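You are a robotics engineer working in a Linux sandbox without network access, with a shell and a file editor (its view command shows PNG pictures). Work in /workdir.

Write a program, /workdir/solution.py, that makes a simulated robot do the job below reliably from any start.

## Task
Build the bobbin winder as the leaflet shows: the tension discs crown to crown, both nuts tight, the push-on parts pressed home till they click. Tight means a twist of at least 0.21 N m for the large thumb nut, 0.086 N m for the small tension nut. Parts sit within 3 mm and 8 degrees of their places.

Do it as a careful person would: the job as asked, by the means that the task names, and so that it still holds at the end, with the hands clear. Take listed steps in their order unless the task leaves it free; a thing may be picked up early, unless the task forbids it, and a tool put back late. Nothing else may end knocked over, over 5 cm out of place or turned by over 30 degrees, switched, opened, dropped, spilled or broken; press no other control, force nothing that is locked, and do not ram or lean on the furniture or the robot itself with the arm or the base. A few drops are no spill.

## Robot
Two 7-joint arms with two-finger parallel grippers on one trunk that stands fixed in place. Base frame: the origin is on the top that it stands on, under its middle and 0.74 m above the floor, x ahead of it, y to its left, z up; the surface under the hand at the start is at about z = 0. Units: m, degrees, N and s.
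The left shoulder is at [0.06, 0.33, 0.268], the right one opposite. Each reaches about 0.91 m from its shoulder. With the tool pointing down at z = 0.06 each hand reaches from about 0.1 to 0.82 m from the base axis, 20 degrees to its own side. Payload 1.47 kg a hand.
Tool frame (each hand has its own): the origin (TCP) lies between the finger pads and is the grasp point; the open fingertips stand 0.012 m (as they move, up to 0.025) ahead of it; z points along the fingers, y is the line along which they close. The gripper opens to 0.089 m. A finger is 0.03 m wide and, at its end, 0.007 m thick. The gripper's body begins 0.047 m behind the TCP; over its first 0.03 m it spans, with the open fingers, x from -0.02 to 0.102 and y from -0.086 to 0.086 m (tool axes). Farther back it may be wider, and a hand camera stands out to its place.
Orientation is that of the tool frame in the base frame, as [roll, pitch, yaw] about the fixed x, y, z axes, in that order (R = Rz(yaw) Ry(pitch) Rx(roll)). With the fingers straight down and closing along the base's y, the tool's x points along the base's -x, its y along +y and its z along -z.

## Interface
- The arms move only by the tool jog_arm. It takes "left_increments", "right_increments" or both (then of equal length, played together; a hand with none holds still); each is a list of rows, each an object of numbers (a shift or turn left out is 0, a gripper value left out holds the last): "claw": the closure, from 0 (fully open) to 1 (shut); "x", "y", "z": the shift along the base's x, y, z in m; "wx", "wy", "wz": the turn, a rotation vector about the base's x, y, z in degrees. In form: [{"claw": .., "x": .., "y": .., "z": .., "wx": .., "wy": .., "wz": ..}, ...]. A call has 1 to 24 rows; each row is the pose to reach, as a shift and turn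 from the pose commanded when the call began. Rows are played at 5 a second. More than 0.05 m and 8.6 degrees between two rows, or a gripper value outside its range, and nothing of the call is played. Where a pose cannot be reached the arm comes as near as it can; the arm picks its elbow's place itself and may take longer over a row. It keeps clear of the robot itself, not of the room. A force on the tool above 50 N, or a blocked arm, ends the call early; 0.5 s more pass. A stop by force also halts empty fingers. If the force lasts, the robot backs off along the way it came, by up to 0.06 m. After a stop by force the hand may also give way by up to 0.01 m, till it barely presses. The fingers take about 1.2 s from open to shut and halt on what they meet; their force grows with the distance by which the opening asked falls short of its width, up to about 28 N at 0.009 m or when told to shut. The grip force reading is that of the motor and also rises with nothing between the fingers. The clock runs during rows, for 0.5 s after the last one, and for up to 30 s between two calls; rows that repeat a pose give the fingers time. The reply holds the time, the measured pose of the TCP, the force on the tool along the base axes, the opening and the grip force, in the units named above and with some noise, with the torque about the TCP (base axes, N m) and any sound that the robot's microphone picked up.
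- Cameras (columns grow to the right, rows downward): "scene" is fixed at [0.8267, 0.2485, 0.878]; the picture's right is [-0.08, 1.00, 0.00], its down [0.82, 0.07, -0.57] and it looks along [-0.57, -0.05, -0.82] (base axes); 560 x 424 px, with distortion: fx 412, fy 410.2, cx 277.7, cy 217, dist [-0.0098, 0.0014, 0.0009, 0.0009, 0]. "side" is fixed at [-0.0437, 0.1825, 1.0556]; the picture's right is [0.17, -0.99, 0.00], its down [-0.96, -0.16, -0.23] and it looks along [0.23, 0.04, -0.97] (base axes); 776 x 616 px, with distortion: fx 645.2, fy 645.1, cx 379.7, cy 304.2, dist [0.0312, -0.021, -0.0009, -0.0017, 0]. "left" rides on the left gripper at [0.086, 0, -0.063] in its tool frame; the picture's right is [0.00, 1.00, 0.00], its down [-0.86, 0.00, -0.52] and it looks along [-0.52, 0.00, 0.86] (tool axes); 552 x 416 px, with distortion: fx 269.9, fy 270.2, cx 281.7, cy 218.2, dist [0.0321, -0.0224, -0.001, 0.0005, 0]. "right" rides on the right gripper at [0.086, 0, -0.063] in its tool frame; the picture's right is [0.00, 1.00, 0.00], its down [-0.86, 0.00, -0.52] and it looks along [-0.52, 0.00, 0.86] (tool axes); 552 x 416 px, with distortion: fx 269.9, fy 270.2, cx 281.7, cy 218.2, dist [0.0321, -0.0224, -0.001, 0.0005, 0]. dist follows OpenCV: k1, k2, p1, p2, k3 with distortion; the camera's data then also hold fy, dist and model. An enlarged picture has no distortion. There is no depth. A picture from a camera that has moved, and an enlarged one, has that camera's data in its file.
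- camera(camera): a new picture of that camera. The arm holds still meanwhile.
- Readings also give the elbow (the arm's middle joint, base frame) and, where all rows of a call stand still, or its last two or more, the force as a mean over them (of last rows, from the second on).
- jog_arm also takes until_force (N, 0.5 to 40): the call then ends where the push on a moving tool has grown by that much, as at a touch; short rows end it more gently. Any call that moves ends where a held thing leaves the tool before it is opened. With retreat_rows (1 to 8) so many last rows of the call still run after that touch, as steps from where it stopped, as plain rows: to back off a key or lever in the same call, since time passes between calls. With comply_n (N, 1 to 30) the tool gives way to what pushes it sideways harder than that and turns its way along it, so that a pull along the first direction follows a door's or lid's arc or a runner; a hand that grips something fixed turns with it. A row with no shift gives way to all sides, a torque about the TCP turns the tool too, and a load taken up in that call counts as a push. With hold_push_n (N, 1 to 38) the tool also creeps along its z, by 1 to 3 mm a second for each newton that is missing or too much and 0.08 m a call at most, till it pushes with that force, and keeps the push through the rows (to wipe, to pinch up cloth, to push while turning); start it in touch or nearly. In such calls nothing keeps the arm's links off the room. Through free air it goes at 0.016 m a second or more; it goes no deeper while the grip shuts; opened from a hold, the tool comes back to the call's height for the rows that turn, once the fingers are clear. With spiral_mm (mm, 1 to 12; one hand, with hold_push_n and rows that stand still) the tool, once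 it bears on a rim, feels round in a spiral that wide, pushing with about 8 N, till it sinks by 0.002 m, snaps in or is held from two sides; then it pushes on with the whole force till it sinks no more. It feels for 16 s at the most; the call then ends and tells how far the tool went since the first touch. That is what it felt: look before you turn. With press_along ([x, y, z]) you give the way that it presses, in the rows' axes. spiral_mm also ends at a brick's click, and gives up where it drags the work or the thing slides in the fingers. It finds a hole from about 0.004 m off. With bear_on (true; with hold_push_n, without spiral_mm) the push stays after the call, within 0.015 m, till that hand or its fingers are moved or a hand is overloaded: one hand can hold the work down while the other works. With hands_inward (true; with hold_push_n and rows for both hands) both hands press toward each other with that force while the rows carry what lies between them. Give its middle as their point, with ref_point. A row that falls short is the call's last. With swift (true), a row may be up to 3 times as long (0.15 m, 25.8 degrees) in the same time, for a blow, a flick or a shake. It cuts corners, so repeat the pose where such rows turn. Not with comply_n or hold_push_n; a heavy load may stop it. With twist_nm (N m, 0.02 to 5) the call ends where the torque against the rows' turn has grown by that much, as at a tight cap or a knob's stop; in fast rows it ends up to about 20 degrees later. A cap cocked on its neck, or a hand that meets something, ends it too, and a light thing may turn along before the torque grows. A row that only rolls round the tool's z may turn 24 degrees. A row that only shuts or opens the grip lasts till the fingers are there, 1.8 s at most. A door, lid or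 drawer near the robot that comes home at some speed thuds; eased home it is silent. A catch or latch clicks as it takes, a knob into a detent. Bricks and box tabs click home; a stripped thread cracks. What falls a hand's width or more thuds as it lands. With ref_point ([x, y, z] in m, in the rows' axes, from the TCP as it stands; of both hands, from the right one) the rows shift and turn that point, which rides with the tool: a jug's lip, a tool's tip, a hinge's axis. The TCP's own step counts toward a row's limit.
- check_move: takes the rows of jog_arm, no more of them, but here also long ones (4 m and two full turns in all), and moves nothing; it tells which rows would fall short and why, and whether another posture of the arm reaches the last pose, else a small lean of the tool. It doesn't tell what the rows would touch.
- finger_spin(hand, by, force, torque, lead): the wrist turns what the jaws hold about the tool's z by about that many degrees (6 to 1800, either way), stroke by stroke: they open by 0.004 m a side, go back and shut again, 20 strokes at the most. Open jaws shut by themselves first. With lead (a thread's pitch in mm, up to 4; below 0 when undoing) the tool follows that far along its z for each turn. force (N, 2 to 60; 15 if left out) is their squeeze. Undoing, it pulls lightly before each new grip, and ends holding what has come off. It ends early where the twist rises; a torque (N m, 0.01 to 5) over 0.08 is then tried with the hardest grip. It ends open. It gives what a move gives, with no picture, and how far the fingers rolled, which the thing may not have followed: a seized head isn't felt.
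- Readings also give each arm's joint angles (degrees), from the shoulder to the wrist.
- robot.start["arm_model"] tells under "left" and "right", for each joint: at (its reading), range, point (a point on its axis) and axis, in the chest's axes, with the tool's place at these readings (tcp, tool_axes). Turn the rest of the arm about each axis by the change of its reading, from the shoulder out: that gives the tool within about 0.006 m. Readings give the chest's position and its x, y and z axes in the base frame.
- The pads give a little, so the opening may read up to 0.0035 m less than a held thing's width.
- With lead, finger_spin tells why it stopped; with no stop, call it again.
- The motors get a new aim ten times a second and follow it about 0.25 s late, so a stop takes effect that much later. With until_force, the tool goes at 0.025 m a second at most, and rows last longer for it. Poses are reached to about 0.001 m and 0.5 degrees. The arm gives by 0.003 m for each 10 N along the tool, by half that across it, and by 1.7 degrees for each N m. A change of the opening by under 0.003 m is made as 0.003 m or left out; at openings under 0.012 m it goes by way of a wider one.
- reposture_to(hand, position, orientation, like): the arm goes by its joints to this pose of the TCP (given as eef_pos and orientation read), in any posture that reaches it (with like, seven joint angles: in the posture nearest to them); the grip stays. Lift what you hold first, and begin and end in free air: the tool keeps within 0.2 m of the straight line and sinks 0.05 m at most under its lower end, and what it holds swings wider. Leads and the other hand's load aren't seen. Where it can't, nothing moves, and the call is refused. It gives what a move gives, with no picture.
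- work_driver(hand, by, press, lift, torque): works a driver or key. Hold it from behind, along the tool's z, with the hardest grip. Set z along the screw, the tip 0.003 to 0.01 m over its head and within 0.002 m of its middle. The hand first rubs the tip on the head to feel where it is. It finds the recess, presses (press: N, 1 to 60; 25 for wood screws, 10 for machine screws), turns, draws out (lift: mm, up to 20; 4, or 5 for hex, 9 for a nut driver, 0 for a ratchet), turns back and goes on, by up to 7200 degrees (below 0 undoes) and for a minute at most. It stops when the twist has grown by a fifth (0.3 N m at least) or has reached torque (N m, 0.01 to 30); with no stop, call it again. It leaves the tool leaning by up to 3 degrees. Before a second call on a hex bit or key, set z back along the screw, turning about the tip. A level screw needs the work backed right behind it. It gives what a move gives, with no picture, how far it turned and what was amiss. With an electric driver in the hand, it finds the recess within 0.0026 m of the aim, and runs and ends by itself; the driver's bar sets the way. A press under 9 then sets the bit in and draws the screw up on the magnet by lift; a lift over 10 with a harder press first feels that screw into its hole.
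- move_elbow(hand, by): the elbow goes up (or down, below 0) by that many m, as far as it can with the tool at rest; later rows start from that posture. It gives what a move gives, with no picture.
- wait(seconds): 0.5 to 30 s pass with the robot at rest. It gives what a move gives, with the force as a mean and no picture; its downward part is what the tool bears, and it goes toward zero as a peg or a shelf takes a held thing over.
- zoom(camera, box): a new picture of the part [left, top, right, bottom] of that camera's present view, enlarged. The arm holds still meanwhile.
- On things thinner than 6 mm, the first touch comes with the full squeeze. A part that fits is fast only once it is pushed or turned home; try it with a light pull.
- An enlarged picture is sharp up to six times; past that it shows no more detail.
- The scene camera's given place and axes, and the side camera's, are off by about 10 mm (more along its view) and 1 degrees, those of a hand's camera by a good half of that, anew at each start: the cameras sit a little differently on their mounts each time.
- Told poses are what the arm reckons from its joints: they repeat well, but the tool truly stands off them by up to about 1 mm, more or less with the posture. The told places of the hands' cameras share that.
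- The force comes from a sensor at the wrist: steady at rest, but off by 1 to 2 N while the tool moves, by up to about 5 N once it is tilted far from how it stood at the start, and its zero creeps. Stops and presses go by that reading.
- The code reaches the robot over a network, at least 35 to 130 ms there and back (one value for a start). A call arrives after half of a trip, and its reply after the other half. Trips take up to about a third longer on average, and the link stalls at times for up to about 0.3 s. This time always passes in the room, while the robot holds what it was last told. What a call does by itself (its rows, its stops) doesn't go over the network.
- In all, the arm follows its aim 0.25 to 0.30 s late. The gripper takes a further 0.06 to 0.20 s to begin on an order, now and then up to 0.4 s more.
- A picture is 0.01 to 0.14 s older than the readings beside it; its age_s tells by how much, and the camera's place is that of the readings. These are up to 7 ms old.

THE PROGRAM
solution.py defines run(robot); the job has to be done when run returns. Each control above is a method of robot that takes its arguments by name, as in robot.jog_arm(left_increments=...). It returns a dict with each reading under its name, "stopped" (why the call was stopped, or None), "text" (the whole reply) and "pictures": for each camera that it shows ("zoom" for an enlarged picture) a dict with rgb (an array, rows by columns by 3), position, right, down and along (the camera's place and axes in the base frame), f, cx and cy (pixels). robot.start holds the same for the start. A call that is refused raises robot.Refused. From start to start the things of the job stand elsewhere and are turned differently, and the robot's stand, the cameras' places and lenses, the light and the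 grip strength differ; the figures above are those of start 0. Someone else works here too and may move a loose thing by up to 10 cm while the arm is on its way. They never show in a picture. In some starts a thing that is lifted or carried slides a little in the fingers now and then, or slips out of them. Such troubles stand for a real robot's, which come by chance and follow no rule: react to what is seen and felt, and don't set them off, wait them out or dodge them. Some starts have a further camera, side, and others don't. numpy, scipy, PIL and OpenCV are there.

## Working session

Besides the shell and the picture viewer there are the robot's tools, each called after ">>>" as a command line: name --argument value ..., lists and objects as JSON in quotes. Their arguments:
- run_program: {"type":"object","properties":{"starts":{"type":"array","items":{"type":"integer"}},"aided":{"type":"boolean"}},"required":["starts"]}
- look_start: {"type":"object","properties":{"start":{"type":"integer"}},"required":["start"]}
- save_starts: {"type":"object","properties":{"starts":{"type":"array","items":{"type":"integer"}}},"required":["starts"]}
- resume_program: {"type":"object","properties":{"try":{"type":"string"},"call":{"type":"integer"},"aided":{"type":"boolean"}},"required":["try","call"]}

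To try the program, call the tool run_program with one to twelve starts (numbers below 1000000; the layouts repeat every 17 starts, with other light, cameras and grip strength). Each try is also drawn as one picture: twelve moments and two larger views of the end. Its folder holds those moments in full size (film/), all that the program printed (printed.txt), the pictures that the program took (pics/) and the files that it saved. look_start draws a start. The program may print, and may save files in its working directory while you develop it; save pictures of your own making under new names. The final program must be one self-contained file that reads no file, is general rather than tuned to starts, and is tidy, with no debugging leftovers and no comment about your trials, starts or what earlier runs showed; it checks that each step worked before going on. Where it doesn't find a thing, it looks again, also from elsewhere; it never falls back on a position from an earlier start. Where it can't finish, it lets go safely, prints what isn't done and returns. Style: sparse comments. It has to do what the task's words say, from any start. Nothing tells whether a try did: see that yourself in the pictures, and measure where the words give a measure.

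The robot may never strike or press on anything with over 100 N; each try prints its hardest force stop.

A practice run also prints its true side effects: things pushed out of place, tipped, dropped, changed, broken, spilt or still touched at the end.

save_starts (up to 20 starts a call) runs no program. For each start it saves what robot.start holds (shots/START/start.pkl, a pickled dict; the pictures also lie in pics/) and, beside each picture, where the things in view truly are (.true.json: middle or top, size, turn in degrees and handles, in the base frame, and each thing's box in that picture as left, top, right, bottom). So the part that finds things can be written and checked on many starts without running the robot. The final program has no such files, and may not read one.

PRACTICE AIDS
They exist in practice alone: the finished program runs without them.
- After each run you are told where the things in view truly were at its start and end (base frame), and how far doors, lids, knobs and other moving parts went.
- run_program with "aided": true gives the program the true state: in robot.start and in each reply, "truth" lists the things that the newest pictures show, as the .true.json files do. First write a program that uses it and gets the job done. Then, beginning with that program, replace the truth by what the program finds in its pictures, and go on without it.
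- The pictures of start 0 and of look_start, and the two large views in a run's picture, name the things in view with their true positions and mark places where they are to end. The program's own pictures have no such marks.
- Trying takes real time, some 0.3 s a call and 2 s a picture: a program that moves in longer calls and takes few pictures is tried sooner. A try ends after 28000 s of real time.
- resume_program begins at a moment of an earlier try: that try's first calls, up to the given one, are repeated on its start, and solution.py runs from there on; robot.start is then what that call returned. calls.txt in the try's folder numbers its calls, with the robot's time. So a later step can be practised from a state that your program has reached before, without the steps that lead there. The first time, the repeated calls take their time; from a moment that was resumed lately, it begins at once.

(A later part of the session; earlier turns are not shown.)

```bash
cd /workdir; cat src/60_job.py
```

```text
# ---------------------------------------------------------------- building

def common_shift(view, bodies, hiding):
    """How far from their reckoned places the picture shows these bodies, all together."""
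    x = fit(lambda x: [(view, solid, moved(pose, x)) for solid, pose in bodies], np.zeros(3), [1, 1, 0.4],
            [2, 1.2, 0.7, 0.5], hiding)
    #L log('   common shift', x)
    return x


class Job(Picker):
    """Puts the parts on, one after the other."""

    def __init__(self, robot):
        super().__init__(robot)
        self.fast, self.misses, self.turns = set(), 0, 0

    def host_of(self, name):
        """The body that a part goes onto, with its pose on the plate."""
        host = PARTS[name].host
        if host == 'crank pin':
            return CRANK_PIN, crank_of(self.built['wheel'])
        if host in FIXTURES:
            return FIXTURES[host], on_plate(np.eye(4), host)
        return PARTS[host].solid, self.built[host]

    def home(self, name):
        """A part's place on the plate."""
        return self.host_of(name)[1] @ frame(PARTS[name].seat * Z)

    def assembly(self, hand):
        parts = [body for name, pose in self.built.items() for body in bodies_of(name, hand.plate @ pose)]
        return plate_bodies(hand.plate) + parts

    def detour(self, name):
        """How far aside a part has to come down: an arm's foot may overhang the place of the wheel's rim."""
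        axle = place_of(on_plate(self.plate, 'axle'))
        away = min(((axle - hand.foot - place_of(BULGE.pose)) * [1, 1, 0] for hand in self.hands), key=norm)
        overlap = BULGE.rounding + WHEEL.radius - norm(away)
        return unit(away) * min(overlap + 1, 3.7) * (name == 'wheel' and overlap > 0)

    def goal_of(self, name):
        part, home = PARTS[name], moved(self.plate @ self.home(name), self.detour(name))
        rise = max(part.way + 28 + 35 * self.detour(name).any(), CARRY_HEIGHT - home[2, 3])
        lifts = (0,) if name in NUTS else np.arange(0, min(part.way - 4, 37), 2)
        return Goal(home[None] if name == 'wheel' else spun(home), rise, lifts, () if name in NUTS else LEANS)

    def measure_home(self, hand, name):
        """Sees where the part in the hand has to go: by its host, or else by all that stands round it."""
        part, home, (solid, host) = PARTS[name], hand.plate @ self.home(name), self.host_of(name)
        host, tip = hand.plate @ host, apply(home, (part.way - 6 * (solid is not HOLE)) * Z)
        view = self.zoom(hand, tip, 34)
        held = bodies_of(name, view.tool @ hand.grip)
        others = [body for body in self.assembly(hand) if not np.allclose(body[1], host)] + held
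        may_lean = part.host == 'spool pin'
        solid, reach = (PIN_TIP, 6) if may_lean else (solid, 3)

        def host_at(x):
            if may_lean:
                return shifted(host, np.r_[0, 0, 0, np.degrees([-x[1], x[0], 0]) / solid.height])
            return moved(host, (*x, 0))

        def merit(x, slack=0.25):
            return view.support(solid, host_at(x), others, slack)[0] - 0.09 * norm(x) / reach

        starts = sorted(np.mgrid[-reach:reach + 1.0, -reach:reach + 1.0].reshape(2, -1).T, key=lambda x: -merit(x, 0.7))
        x = max((fit(lambda x: [(view, solid, host_at(x))], start, [1.5, 1.5], [1.2, 0.7, 0.4, 0.3], others)
                 for start in (*starts[:5], np.zeros(2))), key=merit)
        share, length = view.support(solid, host_at(x), others)
        #L log('HOME', name, x, '%.2f %.0f' % (share, length))
        if share > 0.45 and length > 12:
            if may_lean:
                self.built[part.host] = inverse(hand.plate) @ host_at(x)
            return host_at(x) @ inverse(host) @ home
        return moved(home, common_shift(self.zoom(hand, tip, 140), self.assembly(hand), held))

    def tool_for(self, hand, pose):
        """The tool's pose that brings the held part to a pose with the least turn."""
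        now = hand.aim @ hand.grip
        if hand.held != 'wheel':
            pose = frame(place_of(pose), np.degrees(np.cross(axis_of(now), axis_of(pose)))) @ moved(now, -place_of(now))
        return pose @ inverse(hand.grip)

    def carry(self, hand, name):
        """Brings the held part over its host; returns how far above its seat the fingers have to let it go."""
        for _ in range(3):
            option = self.reach(self.place_options(hand, name, hand.grip, hand.held_width, self.goal_of(name)))
            if option is None:
                break
            if not self.measure_grip(hand):
                return option.tag[1]
        self.set_down(hand)
        raise Trouble(f'the {name} cannot be put on as it was held')

    def put_on(self, hand, name):
        lift, way, snaps = self.carry(hand, name), PARTS[name].way, self.snaps
        aside = apply(frame(turn=137 * self.misses * Z), 1.1 * bool(self.misses) * X)
        home = moved(self.measure_home(hand, name), aside)
        target, detour = self.tool_for(hand, home), self.detour(name)

        def limit(height):
            if name in (*NUTS, 'knob'):
                return 7
            if height > way - 1.2:
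                return 9
            return 38 if name in PUSH_ON else 5 if height < 1.5 else 36 if name in SNUG else 12

        floor = way - 4 if name in NUTS else lift if lift else -14 if name == 'spool pin' else -2.5
        if detour.any():
            self.jog(hand, moved(target, detour + 44 * Z), step=15)
            self.ease(hand, moved(target, detour), moved(home, detour), 8, lambda height: 5, 0, 32)
        else:
            self.jog(hand, moved(target, (way + 6) * axis_of(home)))
        height = self.ease(hand, target, home, floor, limit, 3, way - 3)
        #L log('EASED', name, 'h %.2f' % height, 'way', way, 'lift', lift, 'snaps', self.snaps - snaps)
        if height > way - (0.7 if name in NUTS else 3) and self.snaps == snaps:
            self.misses += 1
            if self.misses % 3 == 0:
                self.withdraw(hand)
                self.set_down(hand)
            raise Trouble(f'the {name} would not go on')
        self.built[name] = self.home(name)
        if self.snaps > snaps:
            self.fast.add(name)
        if name in NUTS:
            self.screw_down(hand, name)
        self.let_go(hand, hand.width)
        self.sort_out()

    def screw_down(self, hand, name):
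        """Spins a nut down its thread, then turns it on with the hardest grip while feeling the twist."""
        pitch, least = NUTS[name]
        hand.empty()
        for _ in range(5):
            reply = self.call('finger_spin', hand=hand.side, by=1800, force=15, torque=1.3 * least, lead=pitch)
            hand.aim = hand.pose
            if reply['stopped'] or hand.pose[2, 3] < self.tool_height(hand, name, 0) - 3:
                break
        if 'no room' in (reply['stopped'] or ''):
            self.spin_in_short_strokes(hand, name)
        elif not self.can_jog(hand, hand.aim @ frame(turn=45 * Z)):
            self.jog(hand, self.roll_limit(hand, -1))
        self.call('wait', seconds=1)
        rest, twists = hand.torque[2], [0]
        self.jog(hand, hand.aim, 0, dwell=2)
        while len(twists) < 20 and max(twists) < 1.45 * least:
            self.jog(hand, hand.aim @ frame(turn=2.2 * Z), dwell=2)
            twists.append(hand.torque[2] - rest)
        #L log('TWISTS', name, np.array(twists), 'over seat %.1f' % (hand.pose[2, 3] - self.tool_height(hand, name, 0)))
        if max(twists) > 1.2 * least:
            self.fast.add(name)

    def roll_limit(self, hand, sense):
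        """How far one way, up to 45 degrees, the hand can roll about its own axis."""
        turns = (turn for turn in range(48, 3, -3) if self.can_jog(hand, hand.aim @ frame(turn=sense * turn * Z)))
        return hand.aim @ frame(turn=sense * (next(turns, 3) - 3) * Z)

    def spin_in_short_strokes(self, hand, name):
        """Turns a nut down where the wrist has little room to roll."""
        (pitch, least), width = NUTS[name], PARTS[name].holds[0].width + 6
        self.set_jaws(hand, width)
        self.jog(hand, raised(hand.aim, self.tool_height(hand, name, 1) - hand.aim[2, 3]), step=4, until_force=4)
        start, end = self.roll_limit(hand, -1), self.roll_limit(hand, 1)
        stroke = norm(turn_between(start, end))
        self.jog(hand, start)
        for _ in range(int(360 * PARTS[name].way / pitch / stroke) if stroke > 12 else 0):
            self.set_jaws(hand, 0)
            tight = self.jog(hand, end, twist_nm=least)
            self.set_jaws(hand, width)
            self.jog(hand, start)
            if tight:
                break

    def tool_height(self, hand, name, gap):
        """The height of a hand that holds a part from above, this far over its seat."""
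        hold = PARTS[name].holds[0]
        return (hand.plate @ self.home(name))[2, 3] + gap + hold.height - hold.depth + tip_reach(hold.width)

    def stand_over(self, name, tips, width, rise, yaws=YAWS):
        """Brings a hand over a part on its host; returns it and the pose with its tips that far above the seat."""
        options = []
        for hand in self.ready_hands():
            at = apply(hand.plate @ self.home(name), tips * Z) + tip_reach(width) * Z
            options += self.options(hand, [moved(downward(yaw), at) for yaw in yaws], width, rise,
                                    hand is not self.busy, near=(name, PARTS[name].host), held=('unseen',))
        option = self.reach(options)
        if option is None:
            raise Trouble(f'no hand gets over the {name}')
        return option.hand, option.pose

    def press(self, name, gap):
        """Presses a part home from above with the fingertips."""
        solid, snaps = PARTS[name].solid, self.snaps
        bore = solid.outline[:, 0].min()
        width = bore + min(bore + 2, solid.radius - 2) if bore else 0

        def limit(height):
            return 40 if name in PUSH_ON else 36 if height > 1.5 else 8

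        hand, target = self.stand_over(name, solid.height, width, gap + 45)
        self.jog(hand, raised(target, gap + 7))
        tips = frame(apply(target, tip_reach(hand.width) * Z))
        self.ease(hand, target, tips, -6, limit, 0, gap + 2)
        #L log('PRESSED', name, 'h %.2f' % (hand.pose - target)[2, 3], 'snaps', self.snaps - snaps)
        if self.snaps > snaps:
            self.fast.add(name)
        self.withdraw(hand)
        self.set_jaws(hand, 2 * solid.radius + 10)

    def screw_again(self, name, gap):
        hold = PARTS[name].holds[0]
        hand, target = self.stand_over(name, gap + hold.height - hold.depth, hold.width + 8, 45)
        if self.jog(hand, target, step=4, until_force=4):
            raise Trouble(f'the fingers do not get round the {name}')
        self.screw_down(hand, name)
        self.let_go(hand, hand.width)

    def seen_on_host(self, hand, view, name):
        """The pose on its host that suits a picture of the part best, as a change from its place, and how well."""
        part, home = PARTS[name], hand.plate @ self.home(name)
        others = [(solid, pose) for solid, pose in self.assembly(hand) if solid is not part.solid]
        shift = common_shift(view, others, [(part.solid, home)])
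        home, others = moved(home, shift), [(solid, moved(pose, shift)) for solid, pose in others]

        def share(x, slack=0.6):
            return view.support(part.solid, shifted(home, np.array(x, float)), others, slack)[0]

        def fitted(starts):
            x = fit(lambda x: [(view, part.solid, shifted(home, x))], max(starts, key=share), [0.4, 0.4, 1, 3, 3, 1],
                    [1.2, 0.7, 0.4], others)
            return x, share(x, 0.25)

        tilts = np.arange(-6, 6.1, 1.2) if name == 'spool pin' else [0]
        x, score = fitted([(0, 0, z, a, b, 0) for z in (0, 1) for a in tilts for b in tilts])
        if score < 0.6:
            tilts = (-12, 0, 12) if part.solid.height < part.solid.radius else [0]
            higher = fitted([(*z * axis_of(home), a, b, 0) for z in np.arange(1, part.way + 2)
                             for a in tilts for b in tilts])
            x, score = higher if higher[1] > score + 0.12 else (x, score)
        #L log('CHECK', name, x, '%.2f' % score)
        return x, score

    def check_seat(self, name):
        """Sees how far a part stands above its seat, from other sides if need be."""
        part, hand, crowding = PARTS[name], self.busy, 0
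        span, way = 22 + 1.1 * size_of(name), part.way
        middle = middle_of(name, self.plate @ self.home(name))
        near = norm((place_of(hand.pose) - middle)[:2]) < 40 and hand.pose[2, 3] < middle[2] + 150
        for count in range(0 if near else 1, 4):
            if count == 0:
                view = self.zoom(hand, middle, span)
            else:
                hand, view = self.look(self.ready_hands(), middle + way / 2 * Z, 150 + way, span + way,
                                       yaw_costs=crowding, skip=(name, part.host))
                if view is None:
                    break
            crowding = crowding + 5 * np.cos(np.radians(YAWS - heading(view.eye - middle)) / 2) ** 4
            x, score = self.seen_on_host(hand, view, name)
            if score > 0.5:
                if name == 'spool pin':
                    leaning = shifted(hand.plate @ self.home(name), x * [0, 0, 0, 1, 1, 0])
                    self.built[name] = inverse(hand.plate) @ leaning
                return x[2]
        del self.built[name]
        self.fast.discard(name)
        self.last_seen[name] = middle
        self.sort_out()
        raise Trouble(f'the {name} is not in its place')

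    def secure(self, name):
        """Tells whether a part is home and fast, and works at it if it is not."""
        gap = self.check_seat(name)
        proud = gap > 2.4 and name != 'felt'  # the spool takes the felt down with it
        if proud or name in (*PUSH_ON, *NUTS) and name not in self.fast:
            (self.screw_again if name in NUTS else self.press)(name, gap)
        elif name == 'knob' and abs(heading(self.built['wheel'][:, 0])) > 2.5 + self.turns / 2:
            self.turn_wheel()
        else:
            return True
        return False

    def find_crank(self):
        """Sees how the wheel stands, by its crank pin or by the knob on that."""
        centre = apply(self.plate @ self.built['wheel'], 20 * Z)
        toward = heading(self.plate[:3, :3] @ self.built['wheel'][:3, 0])
        hand, view = self.look(self.ready_hands(), centre, 200, 140, skip=('axle', *self.built),
                               yaw_costs=self.random.uniform(0, 1.5, len(YAWS)) - np.cos(np.radians(YAWS - toward)))
        if view is None:
            raise Trouble('the wheel cannot be seen')
        wheel = hand.plate @ self.built['wheel']
        others = [body for body in self.assembly(hand) if body[0] not in (WHEEL, CRANK_PIN, KNOB)]
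        wheel = shifted(wheel, fit(lambda x: [(view, WHEEL, shifted(wheel, x))], np.zeros(6), [1, 1, 0.5, 2, 2, 0.1],
                                   [2.5, 1.5, 0.7, 0.4], others))
        bare, capped = find_on_crank(view, wheel, CRANK_PIN), find_on_crank(view, wheel, KNOB, (0, 3, 6, 9, 12))
        score, wheel = max(bare, capped, key=lambda found: found[0])
        #L log('WHEEL', place_of(inverse(hand.plate) @ wheel), 'tilt %.1f bare %.2f capped %.2f angle %.1f' % (tilt_of(wheel), bare[0], capped[0], heading((inverse(hand.plate) @ wheel)[:, 0])))
        if score > 10:
            self.built['wheel'] = inverse(moved(hand.plate, common_shift(view, others, [(WHEEL, wheel)]))) @ wheel
            if capped[0] > bare[0]:
                self.built['knob'] = self.home('knob')
                self.forget(middle_of('knob', self.pose_of('knob')), 14)
        self.sort_out()

    def turn_wheel(self):
        """Leads the knob between the open jaws toward the spindle, where the leaflet shows it."""
        self.turns += 1
        angle, slack = heading(self.built['wheel'][:, 0]), 3
        yaws = heading(self.plate[:, 0]) + angle + np.array([0, 180])
        hand, target = self.stand_over('knob', 25, 2 * (KNOB.radius + slack), 35, yaws)
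        axle = place_of(hand.plate @ self.built['wheel'])
        turn = -np.clip(angle, -40, 40) - np.sign(angle) * np.degrees((slack + 2.3) / CRANK_RADIUS)
        if not self.jog(hand, target, step=4, until_force=4):
            self.jog(hand, frame(axle, turn * Z) @ frame(-axle) @ target, step=3, dwell=1, until_force=25)
        self.let_go(hand, hand.width)

    def take_off(self, name):
        """Lifts a part off its host again and puts it on the bench."""
        hold = PARTS[name].holds[0]
        if name in self.built:
            hand, target = self.stand_over(name, hold.height - hold.depth, hold.width + 11, PARTS[name].way + 28)
            try:
                self.grasp(hand, name, hand.plate @ self.built.pop(name), hold, target)
            except Trouble:
                self.back_off(name)
                self.built[name] = self.home(name)
                self.check_seat(name)
                raise
        if self.busy.held:
            self.set_down(self.busy)

    def back_off(self, name):
        """Clears the hand after a mishap; a part that was lost over its host may have fallen onto it."""
        hand = self.busy
        if hand.held:
            return self.withdraw(hand)
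        self.let_go(hand, max(hand.width, PARTS[name].holds[-1].width + 3))

    def build(self, name):
        """Keeps at a part till it is seen to be home."""
        self.misses, self.things['met'], trouble = 0, [], f'the {name} does not come home'
        for _ in range(16):
            try:
                if name == 'knob' and not self.busy.held:
                    self.find_crank()
                if name in self.built:
                    if self.secure(name):
                        return
                    continue
                if not self.busy.held:
                    self.fetch(name, self.goal_of(name))
                try:
                    self.put_on(self.busy, name)
                except Trouble:
                    astray = self.last_seen[name] - place_of(self.plate @ self.home(name))
                    if not self.busy.held and norm(astray[:2]) < 25:
                        self.built[name] = self.home(name)
                    raise
            except Trouble as mishap:
                trouble = str(mishap)
                #L print('MISHAP', TR['t'], trouble)
                self.back_off(name)
        raise Impasse(trouble)

    def leave(self):
        """Puts down whatever is still held and takes the hands up."""
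        for hand in self.hands:
            if hand.held:
                self.withdraw(hand)
                self.set_down(hand)
        if self.built:
            self.look([self.busy], apply(self.plate, 30 * Z), 340, 260, skip=PARTS)


def run(robot):
    job, todo = Job(robot), list(PARTS)
    #L TR['job'] = job
    try:
        job.survey()
        #L log('LOOSE', {n: round(g.score) for n, g in job.loose.items()})
        while todo:
            #L TR['tag'] = todo[0]; log('=====', todo[0], TR['t'], time.process_time())
            if job.detour(todo[0]).any():
                print("On its bush the wheel cannot pass the arm's foot, so the bush comes off and goes in after it.")
                todo.insert(1, 'bush')
                retried(job.take_off, 'bush')
            job.build(todo[0])
            del todo[0]
        print('The bobbin winder is built.')
    except Exception as reason:
        #L log('PRINT TRACE', __import__('traceback').format_exc())
        print(f'Stopped: {reason}. Not done:', ', '.join(todo))
    try:
        job.leave()
    except (Trouble, Impasse) as reason:
        print(f'The hands could not be cleared: {reason}.')
```

```bash
cd /workdir; cat src/50_pick.py
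```

```text
# ---------------------------------------------------------------- taking and putting down

CARRY_HEIGHT = 68
LEANS = tuple(sign * lean for lean in (0, 12, 20, 26, 35, 45, 55, 63, 70) for sign in (1, -1))

# A held part is to come down by rise to any of the poses, and may be let go above it by any of the lifts.
Goal = namedtuple('Goal', 'poses rise lifts leans')


def squared(pose):
    """The same axis and foot, with x in the upright plane through the axis."""
    return frame(place_of(pose), heading(axis_of(pose)) * Z) @ frame(turn=tilt_of(pose) * Y)


def reversed_pose(name, pose):
    return pose @ frame(PARTS[name].solid.height * Z, 180 * X)


def spun(pose):
    return np.array([pose @ frame(turn=spin * Z) for spin in YAWS])


class Picker(Store):
    """Takes loose parts so that they can be brought to a goal, by way of the bench if need be."""

    def grasps(self, name, pose, hold, leans):
        """Tool poses that take a part across its axis with the fingertips clear of its support, and their costs."""
        contact, skin = apply(pose, hold.height * Z), apply(pose, skin_of(PARTS[name].solid)[:, :3])
        headroom = contact[2] - self.support_under(middle_of(name, pose))[1] - 0.7
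        tools, costs = [], []
        for yaw in YAWS:
            square = squared(pose) @ downward(yaw)
            plumb = 5 * round(np.degrees(np.arctan2(-square[2, 0], -square[2, 2])) / 5)
            for tilt in {0, *(plumb + lean for lean in leans)}:
                tool = square @ frame(turn=tilt * Y)
                lean, roll, down = -tool[2, :3]
                room = headroom - abs(roll) * (hold.width / 2 + 7)
                overhang = min(room, hold.depth + 12 * abs(lean)) / (2 * abs(lean) + 1e-6)
                least = np.clip(FINGER_HALF_WIDTH - overhang, 0, 10)
                asides = {np.sign(lean) * least, *((-9, 9) if leans or tilt else ())}
                for aside in asides if down > 0.3 > abs(roll) else ():
                    depth = min(hold.depth, (room - FINGER_HALF_WIDTH * abs(lean) + aside * lean) / down)
                    at = moved(tool, contact - apply(tool, (aside, 0, tip_reach(hold.width) - depth)))
                    x, y, z = apply(inverse(at), skin).T
                    between = (abs(x) < FINGER_HALF_WIDTH + 1) & (z < tip_reach(hold.width) + 0.5)
                    if depth > min(2.5, headroom - 0.3) and (abs(y[between]) <= hold.width / 2 + 0.5).all():
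                        tools.append(at)
                        costs.append(abs(tilt) / 25 + 2 * lean ** 2 + 12 * abs(roll) + 4 / max(depth, 1)
                                     + abs(aside) / 8)
        return np.reshape(tools, (-1, 4, 4)), np.array(costs)

    def grasp_room(self, name, pose, hold, tools):
        """The room round the fingers while they close on a part."""
        near = (name, self.support_under(middle_of(name, pose))[0])
        return np.minimum(*(self.hand_room(tools, hold.width + more, near=near, held=('unseen',)) for more in (0, 11)))

    def place_options(self, hand, name, grip, width, goal):
        """Ways to bring a part, gripped like this, to a goal; each is tagged with the part's pose and the lift."""
        tools, held = goal.poses @ inverse(grip), (name, 'unseen')
        lifts = np.full(len(tools), np.inf)
        for lift in goal.lifts:
            index = np.flatnonzero(lifts == np.inf)
            lifted = raised(tools[index], lift)
            room = np.minimum(*(self.hand_room(lifted, width + more, held=held) for more in (1.5, 7)))
            lifts[index[room > 0.7]] = lift
        index = np.flatnonzero(lifts < np.inf)
        poses, tools, lifts = goal.poses[index], tools[index], lifts[index]
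        return [option._replace(tag=(poses[option.tag], lifts[option.tag])) for option in self.options(
            hand, raised(tools, lifts), width + 7, goal.rise - lifts, 0.3 * lifts, held=held)]

    def picks(self, name, pose, leans):
        """Ways to take a part; each is tagged with the part's pose and the hold."""
        part, picks = PARTS[name], []
        near = (name, self.support_under(middle_of(name, pose))[0])
        rise = max(CARRY_HEIGHT, part.solid.height * abs(pose[2, 2]) + 25 - part.holds[0].height + part.holds[0].depth)
        for way_up in [pose, reversed_pose(name, pose)] if name in REVERSIBLE else [pose]:
            for hold in part.holds[:None if leans else 1]:
                tools, costs = self.grasps(name, way_up, hold, leans)
                costs = costs + 12 * np.exp(-self.grasp_room(name, pose, hold, tools).clip(-5) / 0.8)
                picks += [pick._replace(tag=(way_up, hold), cost=pick.cost + 0.5 * (hand is not self.busy))
                          for hand in self.ready_hands()
                          for pick in self.options(hand, tools, hold.width + 11, rise, costs, near, ('unseen',))
                          if pick.cost < 40]
        return sorted(picks, key=lambda pick: pick.cost)

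    def plan(self, name, pose, goal):
        """The picks from which a part can be brought to a goal, with their whole cost."""
        plans, onward, cheapest = [], {}, np.inf
        for leans in ((), goal.leans)[:1 + bool(goal.leans)]:
            for pick in self.picks(name, pose, leans):
                if pick.cost > cheapest + 1:
                    break
                grip = inverse(pick.pose) @ pick.tag[0]
                key = (pick.hand.side, *np.round(np.r_[place_of(grip) / 2, 12 * grip[:3, 0 if name == 'wheel' else 2]]))
                if key not in onward:
                    onward[key] = self.place_options(pick.hand, name, grip, pick.tag[1].width, goal)[:1]
                for place in onward[key]:
                    plans.append(pick._replace(cost=pick.cost + place.cost))
                    cheapest = min(cheapest, plans[-1].cost)
            if cheapest < 13:
                break
        return plans

    def pick(self, name, goal):
        """Takes a loose part; returns the hand, or None if no grasp leads to the goal."""
        for count in range(4):
            option = self.reach(self.plan(name, self.loose[name].pose, goal))
            if option is None:
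                return None
            hand, (planned, hold) = option.hand, option.tag
            self.inspect(hand, name)
            pose = self.loose[name].pose
            pose = reversed_pose(name, pose) if name in REVERSIBLE and axis_of(pose) @ axis_of(planned) < 0 else pose
            before, after = (apply(each, hold.height * Z) for each in (planned, pose))
            turn = (turn_between(planned, pose) if name == 'wheel'
                    else np.degrees(np.cross(axis_of(planned), axis_of(pose))))
            #L log('PICK', name, hand.side, 'cost %.1f' % option.cost, 'lean %.0f' % (180 - tilt_of(option.pose)), 'off', after - before, turn, 'grip', place_of(inverse(option.pose) @ planned))
            target = frame(after, turn) @ frame(-before) @ option.pose
            change = max(norm(after - before) / 3, abs(after - before)[2], norm(turn) / 4)
            if (axis_of(pose) @ axis_of(planned) > 0 and change < 1 + count / 3
                    and self.grasp_room(name, pose, hold, target[None])[0] > 1 - count / 2):
                self.grasp(hand, name, pose, hold, target)
                return hand
        raise Trouble(f'the {name} could not be measured')

    def grasp(self, hand, name, pose, hold, target):
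        tips = apply(target, finger_spheres(hold.width)[-4:, :3])[:, 2].min() - 0.5
        top = apply(pose, skin_of(PARTS[name].solid)[:, :3])[:, 2].max()
        advance = (tip_reach(hold.width) - tip_reach(hand.width)) * -target[2, 2]
        close_to_support = tips < self.support_under(middle_of(name, pose))[1] + 1.5
        self.jog(hand, raised(target, max(top + 8 - tips, 10)))
        if (self.jog(hand, raised(target, 3), step=4, until_force=4)
                or self.jog(hand, raised(target, -(advance + 2) * close_to_support), step=1, until_force=3)):
            self.jog(hand, raised(hand.aim, advance + 0.4))
        elif close_to_support:
            self.jog(hand, target)
        if hand.pose[2, 3] < target[2, 3] + 2.5:
            self.jog(hand, hand.aim, 0, dwell=2)
        self.forget_part(name)
        self.last_seen[name] = middle_of(name, pose)
        if not hold.width - 4 < hand.width < hold.width + 2:
            raise Trouble(f'the fingers missed the {name}')
        grip = inverse(hand.pose) @ pose
        contact = apply(grip, hold.height * Z)
        square = np.degrees(np.cross(axis_of(grip), unit(axis_of(grip) * [1, 0, 1])))
        hand.held, hand.held_width, hand.came_from = name, hand.width, pose
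        self.origins.setdefault(name, pose)
        self.set_grip(hand, frame(contact * [1, 0, 1], square) @ frame(-contact) @ grip)
        self.sort_out()
        self.measure_grip(hand, resting=True)
        self.jog(hand, raised(hand.aim, 6), step=3)
        self.withdraw(hand)

    def set_grip(self, hand, grip):
        hand.grip, hand.load = grip, carried(grip[None], skin_of(PARTS[hand.held].solid))[0]

    def measure_grip(self, hand, resting=False):
        """Sees how the part sits between the fingers; tells whether it has slid.

        One picture hardly tells a shift along the fingers from one across them. But while the part still rests its
        height is known, and later it is far likelier to slide down than aside."""
        name = hand.held
        view = self.zoom(hand, middle_of(name, hand.pose @ hand.grip), 22 + size_of(name))
        down = unit(-view.tool[2, :3] * [1, 0, 1])
        axes = np.array([np.cross(Y, down), Y, down])

        def grip_at(x):
            return swung(name, hand.grip, np.r_[x[:3] @ axes, x[3:]])

        def bodies(x):
            return [(view, *body) for body in bodies_of(name, view.tool @ grip_at(x))]

        def share(x, slack=0.25):
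            found, length = view.support(*bodies(x)[0][1:], slack=slack)
            return found * min(1, length / (whole + 1e-6))

        def fitted(asides, drops, tilts, sigma):
            starts = [np.r_[aside, 0.0, drop, 0, tilt, 0] for aside in asides for drop in drops for tilt in tilts]
            rough = max(starts, key=lambda x: share(x, 0.6) - 0.015 * norm(x * [1, 0, 0.35, 0, 0.3, 0]))
            return fit(bodies, rough, sigma, [2, 1.2, 0.7, 0.4, 0.3])

        whole = view.support(*bodies(np.zeros(6))[0][1:])[1]
        if resting:
            x = fitted([0], [0], [0], [1.5, 0.5, 0.15, 0.4, 0.5, 2])
        else:
            x = fitted([0], range(-4, 13), [0], [0.12, 0.3, 2, 0.3, 0.4, 2])
            free = fitted(np.arange(-7.5, 8, 1.5), (-4, -2, 0, 2, 4), range(-20, 21, 5), [2, 0.5, 2, 0.7, 4, 2])
            #L log('   likely', x, '%.2f' % share(x), 'free', free, '%.2f' % share(free))
            x = free if share(free) > share(x) + 0.3 else x
        self.set_grip(hand, grip_at(x))
        #L log('GRIP', name, 'rest' if resting else '', x, '%.2f' % share(0 * x)); truth_grip(hand)
        return (abs(x[[0, 2, 4]]) > [1.5, 1.5, 3]).any()

    def let_go(self, hand, width):
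        hand.empty()
        self.set_jaws(hand, width + 8)
        self.withdraw(hand)

    def free_spots(self):
        """A few places on the bench with room round them, within easy reach of the hands; the best first."""
        grid = apply(self.room, np.mgrid[-400:401:20, -280:141:20, 0:1].reshape(3, -1).T)
        room = distances(self.blocks(('bench', 'unseen')), np.c_[grid + 6 * Z, np.zeros(len(grid))])
        stretch = np.mean([((norm(grid - hand.foot) - 420) / 160) ** 2 for hand in self.ready_hands()], 0)
        sides = np.cross(self.busy.foot, np.vstack([place_of(self.plate), grid]))[:, 2] > 0
        past_mast = sides[1:] != sides[0]
        costs, spots = 12 * np.exp(-room / 35) + stretch + 4 * past_mast + norm(grid - place_of(self.plate)) / 300, []
        for _ in range(3):
            spots.append(grid[costs.argmin()])
            costs = costs + 20 * (norm(grid - spots[-1]) < 130)
        return spots

    def rests(self, name):
        """Poses in which a part may be let go on a free spot, grouped by tilt and spot, the more upright first."""
        solid, spots = PARTS[name].solid, self.free_spots()
        tilts = [tilt for tilt in map(tilt_of, solid.stances) if tilt < 135]
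        if tilts[0] < 1:
            tipping = np.degrees(np.arctan2(solid.outline[solid.outline[:, 1] < 0.1, 0].max(), solid.middle[2]))
            tilts += [share * tipping for share in (0.4, 0.8) if tipping > 40]
        return [standing(solid, tilt, spot) for tilt in sorted(tilts) for spot in spots]

    def bench_goal(self, poses, lifts=(0, 2, 4)):
        return Goal(np.concatenate([spun(pose) for pose in poses]), CARRY_HEIGHT + lifts[0], lifts, LEANS)

    def set_down(self, hand, wished=()):
        """Puts the held part on the bench: as wished, or so that it rests, or back, or else just as it is held."""
        name = hand.held
        as_held = standing(PARTS[name].solid, tilt_of(hand.pose @ hand.grip), self.free_spots()[0])
        goals = [self.bench_goal(poses) for poses in (*self.rests(name), [hand.came_from])]
        for goal in (*wished, *goals, self.bench_goal(as_held, range(0, 30, 3))):
            option = self.reach(self.place_options(hand, name, hand.grip, hand.held_width, goal))
            if option is not None:
                self.jog(hand, raised(option.pose, 14))
                self.jog(hand, raised(option.pose, -1.5 * (option.tag[1] == 0)), step=1.5, until_force=3)
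                self.last_seen[name] = middle_of(name, hand.pose @ hand.grip)
                return self.let_go(hand, hand.width + 4)
        raise Impasse(f'the {name} can be neither put on nor put down')

    def stopovers(self, name, goal):
        """Goals on free spots for a part: more upright than it is, or at least so that it can go on to its goal."""
        tilt = tilt_of(self.loose[name].pose)
        tilt = min(tilt, 180 - tilt) if name in REVERSIBLE else tilt
        if tilt > 135:
            yield from self.overturns(name)
            return
        for poses in self.rests(name):
            if tilt_of(poses[0]) > tilt - 20:
                plans = [self.plan(name, pose, goal) if tilt_of(pose) < tilt + 35 else [] for pose in poses]
                costs = [min((pick.cost for pick in plan), default=np.inf) for plan in plans]
                poses = [pose for pose, cost in zip(poses, costs) if cost < min(*costs, 20) + 2.5]
            if poses:
                yield self.bench_goal(poses)

    def overturns(self, name):
        """Goals for a part that lies upside down: just past its tipping point, as low as the hand allows.

        A thin one goes back onto its peg first, where the fingers can take it aslant."""
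        solid, spots = PARTS[name].solid, self.free_spots()
        for lift, past in ((0, 30), (0, 18), (20, 30), (20, 18), (0, 9), (20, 9)):
            poses = [pose for spot in spots[:2] for pose in standing(solid, tipping(solid) - past, spot)]
            yield self.bench_goal(poses, range(lift, lift + 20, 4))
        if name in self.origins and norm(place_of(self.origins[name] - self.loose[name].pose)) > 20:
            yield self.bench_goal([reversed_pose(name, self.origins[name])])

    def rearrange(self, name, goal):
        for stopover in self.stopovers(name, goal) if self.picks(name, self.loose[name].pose, LEANS) else ():
            hand = self.pick(name, stopover)
            if hand is not None:
                #L log('REARRANGE', name, '->', tilt_of(stopover.poses[0]), place_of(stopover.poses[0]), stopover.lifts)
                return self.set_down(hand, [stopover])
        self.nudge(name)

    def drags(self, name):
        """Ways to put the shut fingertips on a part's top; each is tagged with a drag toward freer ground."""
        skin = apply(self.loose[name].pose, skin_of(PARTS[name].solid)[:, :3])
        crest = skin[skin[:, 2] > skin[:, 2].max() - 1].mean(0)
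        blocks = self.blocks(('bench', 'unseen', name, self.support_under(crest)[0]))
        corners = [(x, y, tip_reach(0)) for x in (-FINGER_HALF_WIDTH, FINGER_HALF_WIDTH) for y in (-7, 7)]
        manner, poses, ways, costs = dict(near=(name,), held=('unseen',)), [], [], []
        for yaw in YAWS:
            way = 40 * downward(yaw)[:3, 0]
            room = [distances(blocks, np.c_[skin + share * way, 0 * skin[:, 0]]).min() for share in (0.2, 0.5, 1)]
            for lean, turn in np.mgrid[0:51:25, 0:360:90].reshape(2, -1).T:
                pose = frame(turn=lean * np.cross(Z, unit(way))) @ downward(yaw + turn)
                tips = apply(pose, corners)
                back = 0.2 * (lean == 0 and turn % 180 == 0)
                pose = moved(pose, crest - back * way - tips[tips[:, 2] < tips[:, 2].min() + 1].mean(0))
                if self.hand_room(np.linspace(pose, moved(pose, way), 5), 0, **manner).min() > 0.5:
                    poses, ways = poses + [pose], ways + [way]
                    costs.append(3 * np.exp(-np.array(room) / 8).sum() - 5 * back + lean / 20 + self.random.uniform())
        return [option._replace(tag=ways[option.tag]) for hand in self.ready_hands() for rise in (CARRY_HEIGHT, 15)
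                for option in self.options(hand, poses, 0, rise, np.add(costs, 60 / rise), **manner)]

    def nudge(self, name):
        option = self.reach(self.drags(name))
        if option is None:
            raise Trouble(f'the {name} is out of reach')
        hand, way = option.hand, option.tag
        #L log('NUDGE', name, place_of(option.pose), way, 'lean %.0f cost %.1f' % (180 - tilt_of(option.pose), option.cost))
        self.last_seen[name] = middle_of(name, self.loose[name].pose) + 0.7 * way
        self.forget_part(name)
        self.jog(hand, raised(option.pose, 8))
        self.jog(hand, option.pose, step=1.5, until_force=3)
        self.jog(hand, hand.aim, dwell=10, hold_push_n=5, press_along=[0, 0, -1])
        self.jog(hand, moved(hand.aim, way), step=3, hold_push_n=5, press_along=[0, 0, -1])
        self.jog(hand, raised(hand.aim, 12), step=4)
        self.withdraw(hand)

    def fetch(self, name, goal):
        """Gets a part into a hand so that it can go to its goal, and returns the hand."""
        for count in range(5):
            if not self.sure_of(name):
                self.find(name)
            hand = self.pick(name, goal)
            if hand is not None:
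                return hand
            if count == 0:
                hand, _ = self.look(self.ready_hands(), middle_of(name, self.loose[name].pose), 170, 200, skip=(name,))
                if hand is not None:
                    self.inspect(hand, name)
            else:
                self.rearrange(name, goal)
        raise Trouble(f'the {name} is out of reach')
```

```bash
cd /workdir; cat src/00_head.py src/30_kit.py
```

```text
"""Builds the hand bobbin winder. Lengths are in mm, angles in degrees, poses are 4x4 frames."""
from collections import namedtuple

import cv2
import numpy as np
from scipy.optimize import linear_sum_assignment
from scipy.spatial.transform import Rotation

X, Y, Z = np.eye(3)


class Trouble(Exception):
    """A step did not work out."""


class Impasse(Exception):
    """A step did not work out, and trying again will not help."""


def retried(step, *arguments):
    for _ in range(3):
        try:
            return step(*arguments)
        except Trouble as mishap:
            trouble = str(mishap)
    raise Impasse(trouble)


def frame(at=(0, 0, 0), turn=(0, 0, 0)):
    pose = np.eye(4)
    pose[:3, :3] = Rotation.from_rotvec(np.array(turn, float), degrees=True).as_matrix()
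    pose[:3, 3] = at
    return pose


def moved(pose, shift):
    return frame(shift) @ pose


def raised(poses, heights):
    poses = np.array(poses, float)
    poses[..., 2, 3] += heights
    return poses


def shifted(pose, x):
    """A pose moved by x[:3] and turned about its own origin by x[3:], both in base axes."""
    turned = frame(turn=x[3:6]) @ pose
    turned[:3, 3] = place_of(pose) + x[:3]
    return turned


def apply(pose, points):
    return np.asarray(points, float) @ pose[:3, :3].T + pose[:3, 3]


def inverse(pose):
    return np.linalg.inv(pose)


def place_of(pose):
    return pose[..., :3, 3]


def axis_of(pose):
    return pose[..., :3, 2]


def norm(vectors):
    return np.linalg.norm(vectors, axis=-1)


def unit(vectors):
    return vectors / (norm(vectors)[..., None] + 1e-12)


def turn_between(start, end):
    return Rotation.from_matrix(end[:3, :3] @ start[:3, :3].T).as_rotvec(degrees=True)


def angle_between(a, b):
    return np.degrees(np.arctan2(norm(np.cross(a, b)), np.dot(a, b)))


def heading(vector):
    return np.degrees(np.arctan2(vector[1], vector[0]))


def tilt_of(pose):
    return angle_between(axis_of(pose), Z)


# ---------------------------------------------------------------- the kit

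TOP = 12  # height of the plate and of the peg board
PLATE, BOARD = Slab(268.6, 122.6, TOP), Slab(159.6, 159.6, TOP)
PEG_PITCH, PEG_SHOULDER = 55, 20
LEAFLET_WIDTH, LEAFLET_HEIGHT, LEAFLET_SLOPE = 420, 310, 60
SITES = {'axle': (-70, 0), 'pin': (-0.6, 0), 'post': (52, -32), 'guide hole': (52, 35), 'spool hole': (105, 12)}
CRANK_RADIUS, CRANK_FOOT = 42, 9.2


def ring(bore, radius, height, inner, outer):
    return Solid([(bore, inner), (bore + inner, 0), (radius - outer, 0), (radius, outer), (radius, height - outer),
                  (radius - outer, height), (bore + inner, height), (bore, height - inner)])


def stud(collar, shoulder, radius, height, chamfer):
    return Solid([(0, 0), (collar, 0), (collar, shoulder - 0.5), (collar - 0.5, shoulder), (radius, shoulder),
                  (radius, height - chamfer), (radius - chamfer, height), (0, height)])


def upside_down(solid):
    return Solid((solid.outline * [1, -1] + [0, solid.height])[::-1])


HOLE = Solid([(0, 0), (3.45, 0), (3.45, 0.02), (0, 0.02)])
SCREW = Solid([(0, 0), (4.5, 0), (4.5, 1), (3.7, 2), (0, 2)])
CRANK_PIN = Solid([(0, 0), (3, 0), (3, 15.4), (2, 16.4), (0, 16.4)])
FIXTURES = {'axle': stud(12, 6, 4, 44, 1.5), 'pin': stud(8, 4, 3, 17.5, 1), 'post': stud(7.5, 12, 3, 46, 1.3),
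            'guide hole': HOLE, 'spool hole': HOLE}
SCREWS = [(u, v, 0) for u in (-124.2, 124.2) for v in (-51.1, 51.1)]
DISC = Solid([(3.33, 0), (13, 0), (13, 1.5), (10, 2.63), (7, 3.45), (3.33, 4)])

BUSH = ring(4.25, 8, 24.3, 1, 1)
SPINDLE = Solid([(0, 0), (12.1, 0), (12.5, 0.4), (12.5, 1.4), (12, 1.9), (9, 1.9), (9, 20.9), (8, 21.9), (2.9, 21.9),
                 (2.9, 34.9), (1.9, 35.9), (0, 35.9)])
BOBBIN = Solid([(3.1, 0), (10.2, 0), (10.2, 1.2), (4.8, 1.2), (4.8, 10.3), (10.2, 10.3), (10.2, 11.5), (3.5, 11.5),
                (3.1, 11.1)])
WHEEL = Solid([(8.26, 1), (9.26, 0), (53.5, 0), (55, 1.5), (55, 7.7), (53.5, 9.2), (50.8, 9.2), (50.75, 9.15),
               (49.6, 9.15), (49.55, 9.2), (16, 9.2), (16, 21.6), (15.4, 22.2), (8.76, 22.2), (8.26, 21.7)])
THUMB_NUT = Solid([(4.3, 0), (9, 0), (9, 3), (14, 3), (14, 14.5), (13.5, 15), (4.9, 15), (4.3, 14.4)])
KNOB = Solid([(0, 0), (8.2, 0), (9, 0.8), (9, 17.5), (10.5, 23), (10.5, 30), (9.7, 32.4), (7.5, 34), (0, 34)])
GUIDE_POST = Solid([(0, 0), (2, 0), (3, 1), (3, 8), (7, 8), (7, 24), (4.2, 27), (4.2, 29), (7, 32), (7, 39.5),
                    (6.2, 41), (4.5, 42), (0, 42)])
SPOOL_PIN = Solid([(0, 0), (2, 0), (3, 1), (3, 8), (9, 8), (9, 15.2), (8.2, 16), (3.25, 16), (3.25, 85), (2.25, 86),
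                   (0, 86)])
PIN_TIP = Solid([(0, 85), (3.25, 85), (2.25, 86), (0, 86)])
SPOOL = Solid([(3.7, 0), (13.5, 0), (13.5, 4.1), (10.5, 4.1), (12.5, 8), (12.5, 47.5), (10.5, 51.4), (13.5, 51.4),
               (13.5, 55.5), (3.7, 55.5)])
STOPPER = Solid([(3.2, 0), (14, 0), (14, 2.3), (13.5, 2.8), (8, 2.8), (8, 12.3), (7.3, 13), (4, 13), (3.2, 12.2)])

# The jaws take a part by a width at a height, their tips that much deeper.
Hold = namedtuple('Hold', 'width height depth')

# The parts in the leaflet's order. Each slides a way along its host, till its foot is seat above the host's foot.
Part = namedtuple('Part', 'solid tint holds host way seat')
PARTS = {
    'bush': Part(BUSH, 'brass', [Hold(16, 17, 8)], 'axle', 38, 6),
    'spindle': Part(SPINDLE, 'steel', [Hold(18, 17, 10)], 'pin', 13.5, 4),
    'tyre': Part(ring(9.17, 14, 8, 1, 1.6), 'black', [Hold(28, 4, 3)], 'spindle', 19.9, 2),
    'bobbin': Part(BOBBIN, 'steel', [Hold(20.4, 6, 6)], 'spindle', 13.9, 22),
    'wheel': Part(WHEEL, 'red', [Hold(32, 17, 5.5)], 'axle', 23.9, 6.4),
    'washer': Part(ring(4.34, 12.5, 2.4, 0.6, 0.5), 'steel', [Hold(25, 1.2, 4)], 'axle', 13.7, 30.3),
    'large nut': Part(THUMB_NUT, 'brass', [Hold(28, 9, 5)], 'axle', 11.3, 32.7),
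    'knob': Part(KNOB, 'wood', [Hold(21, 26, 8)], 'crank pin', 16.4, 0),
    'lower disc': Part(DISC, 'steel', [Hold(26, 0.8, 4)], 'post', 34, 12),
    'upper disc': Part(upside_down(DISC), 'steel', [Hold(26, 3.2, 4)], 'post', 30, 16),
    'spring': Part(ring(4.8, 6.3, 14.2, 0.5, 0.5), 'black', [Hold(12.6, 9, 6)], 'post', 26, 20),
    'small nut': Part(ring(3.3, 10.4, 12, 0.6, 0.5), 'black', [Hold(20.8, 7, 4.5)], 'post', 12, 34),
    'guide post': Part(GUIDE_POST, 'white', [Hold(14, 35, 16), Hold(14, 18, 16)], 'guide hole', 8, -8),
    'spool pin': Part(SPOOL_PIN, 'steel', [Hold(6.5, 44, 16)], 'spool hole', 8, -8),
    'felt': Part(ring(3.9, 16, 4, 0.7, 0.5), 'red', [Hold(32, 2, 4)], 'spool pin', 70, 16),
    'spool': Part(SPOOL, 'green', [Hold(27, 52, 12)], 'spool pin', 66, 20),
    'stopper': Part(STOPPER, 'blue', [Hold(16, 9, 4.5), Hold(28, 1.4, 4)], 'spool pin', 10.5, 75.5)}
REVERSIBLE = ('bush', 'tyre', 'bobbin', 'washer', 'spring', 'small nut', 'felt', 'spool')
SNUG = ('bush', 'spindle', 'bobbin', 'wheel')
PUSH_ON = ('tyre', 'knob', 'guide post', 'spool pin', 'stopper')
NUTS = {'large nut': (1.25, 0.21), 'small nut': (1.0, 0.086)}  # pitch and least twist in N m

# Ranges of log(red / green), log(blue / green) and log(green).
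TINTS = {'brass': ((0, 0.9), (-4, -0.6), (0, 9)), 'wood': ((0.2, 0.6), (-0.85, -0.35), (3.6, 9)),
         'red': ((0.55, 4), (-0.6, 0.3), (0, 9)), 'green': ((-4, -0.2), (-0.5, 0.2), (0, 9)),
         'blue': ((-4, 0), (0.25, 4), (0, 9)), 'black': ((-0.3, 0.35), (-0.35, 0.25), (0, 3.9)),
         'steel': ((-0.2, 0.4), (-0.35, 0.2), (3.5, 9)), 'white': ((-0.2, 0.3), (-0.3, 0.2), (3.8, 9))}


def tint_match(name, colours, distance):
    """From 0 to 1, how well colours suit a part; steel mirrors any colour, so from close by its outline has to do."""
    tint, light = PARTS[name].tint, np.log(colours.reshape(-1, 3) + 10)
    hues, (low, high) = np.c_[light[:, ::2] - light[:, 1:2], light[:, 1]], np.transpose(TINTS[tint])
    share = ((hues > low) & (hues < high)).all(1).sum() / max(len(hues), 1)
    return np.clip(4 * share, 0.8 * (tint == 'steel' and distance < 230), 1)


def on_plate(plate, site, height=0):
    return plate @ frame((*SITES[site], height))


def plate_bodies(plate):
    return ([(solid, on_plate(plate, site)) for site, solid in FIXTURES.items()]
            + [(SCREW, plate @ frame(at)) for at in SCREWS])


def blocks_of(solid, pose):
    """Upright cylinders that fill a body."""
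    levels = np.unique(solid.outline[:, 1])
    radii = [np.flatnonzero(solid.mask[int((a + b) / 2 / solid.GRAIN) + 4]).max(initial=0) * solid.GRAIN + 0.3
             for a, b in zip(levels, levels[1:])]
    runs = []
    for low, high, radius in zip(levels, levels[1:], radii):
        if runs and abs(radius - runs[-1][2]) < 2.5:
            runs[-1] = (runs[-1][0], high, max(radius, runs[-1][2]))
        else:
            runs.append((low, high, radius))
    return [cylinder(pose @ frame(low * Z), radius, high - low) for low, high, radius in runs]


def crank_of(wheel):
    return wheel @ frame((CRANK_RADIUS, 0, CRANK_FOOT))


def bodies_of(name, pose):
    return [(PARTS[name].solid, pose)] + [(CRANK_PIN, crank_of(pose))] * (name == 'wheel')


def skin_of(solid):
    """Small spheres over the outside of a body."""
    return np.array([(r * np.cos(angle), r * np.sin(angle), z, 1) for r, z in solid.outline
                     for angle in np.linspace(0, 2 * np.pi, int(np.clip(r, 8, 24)), False)])
```

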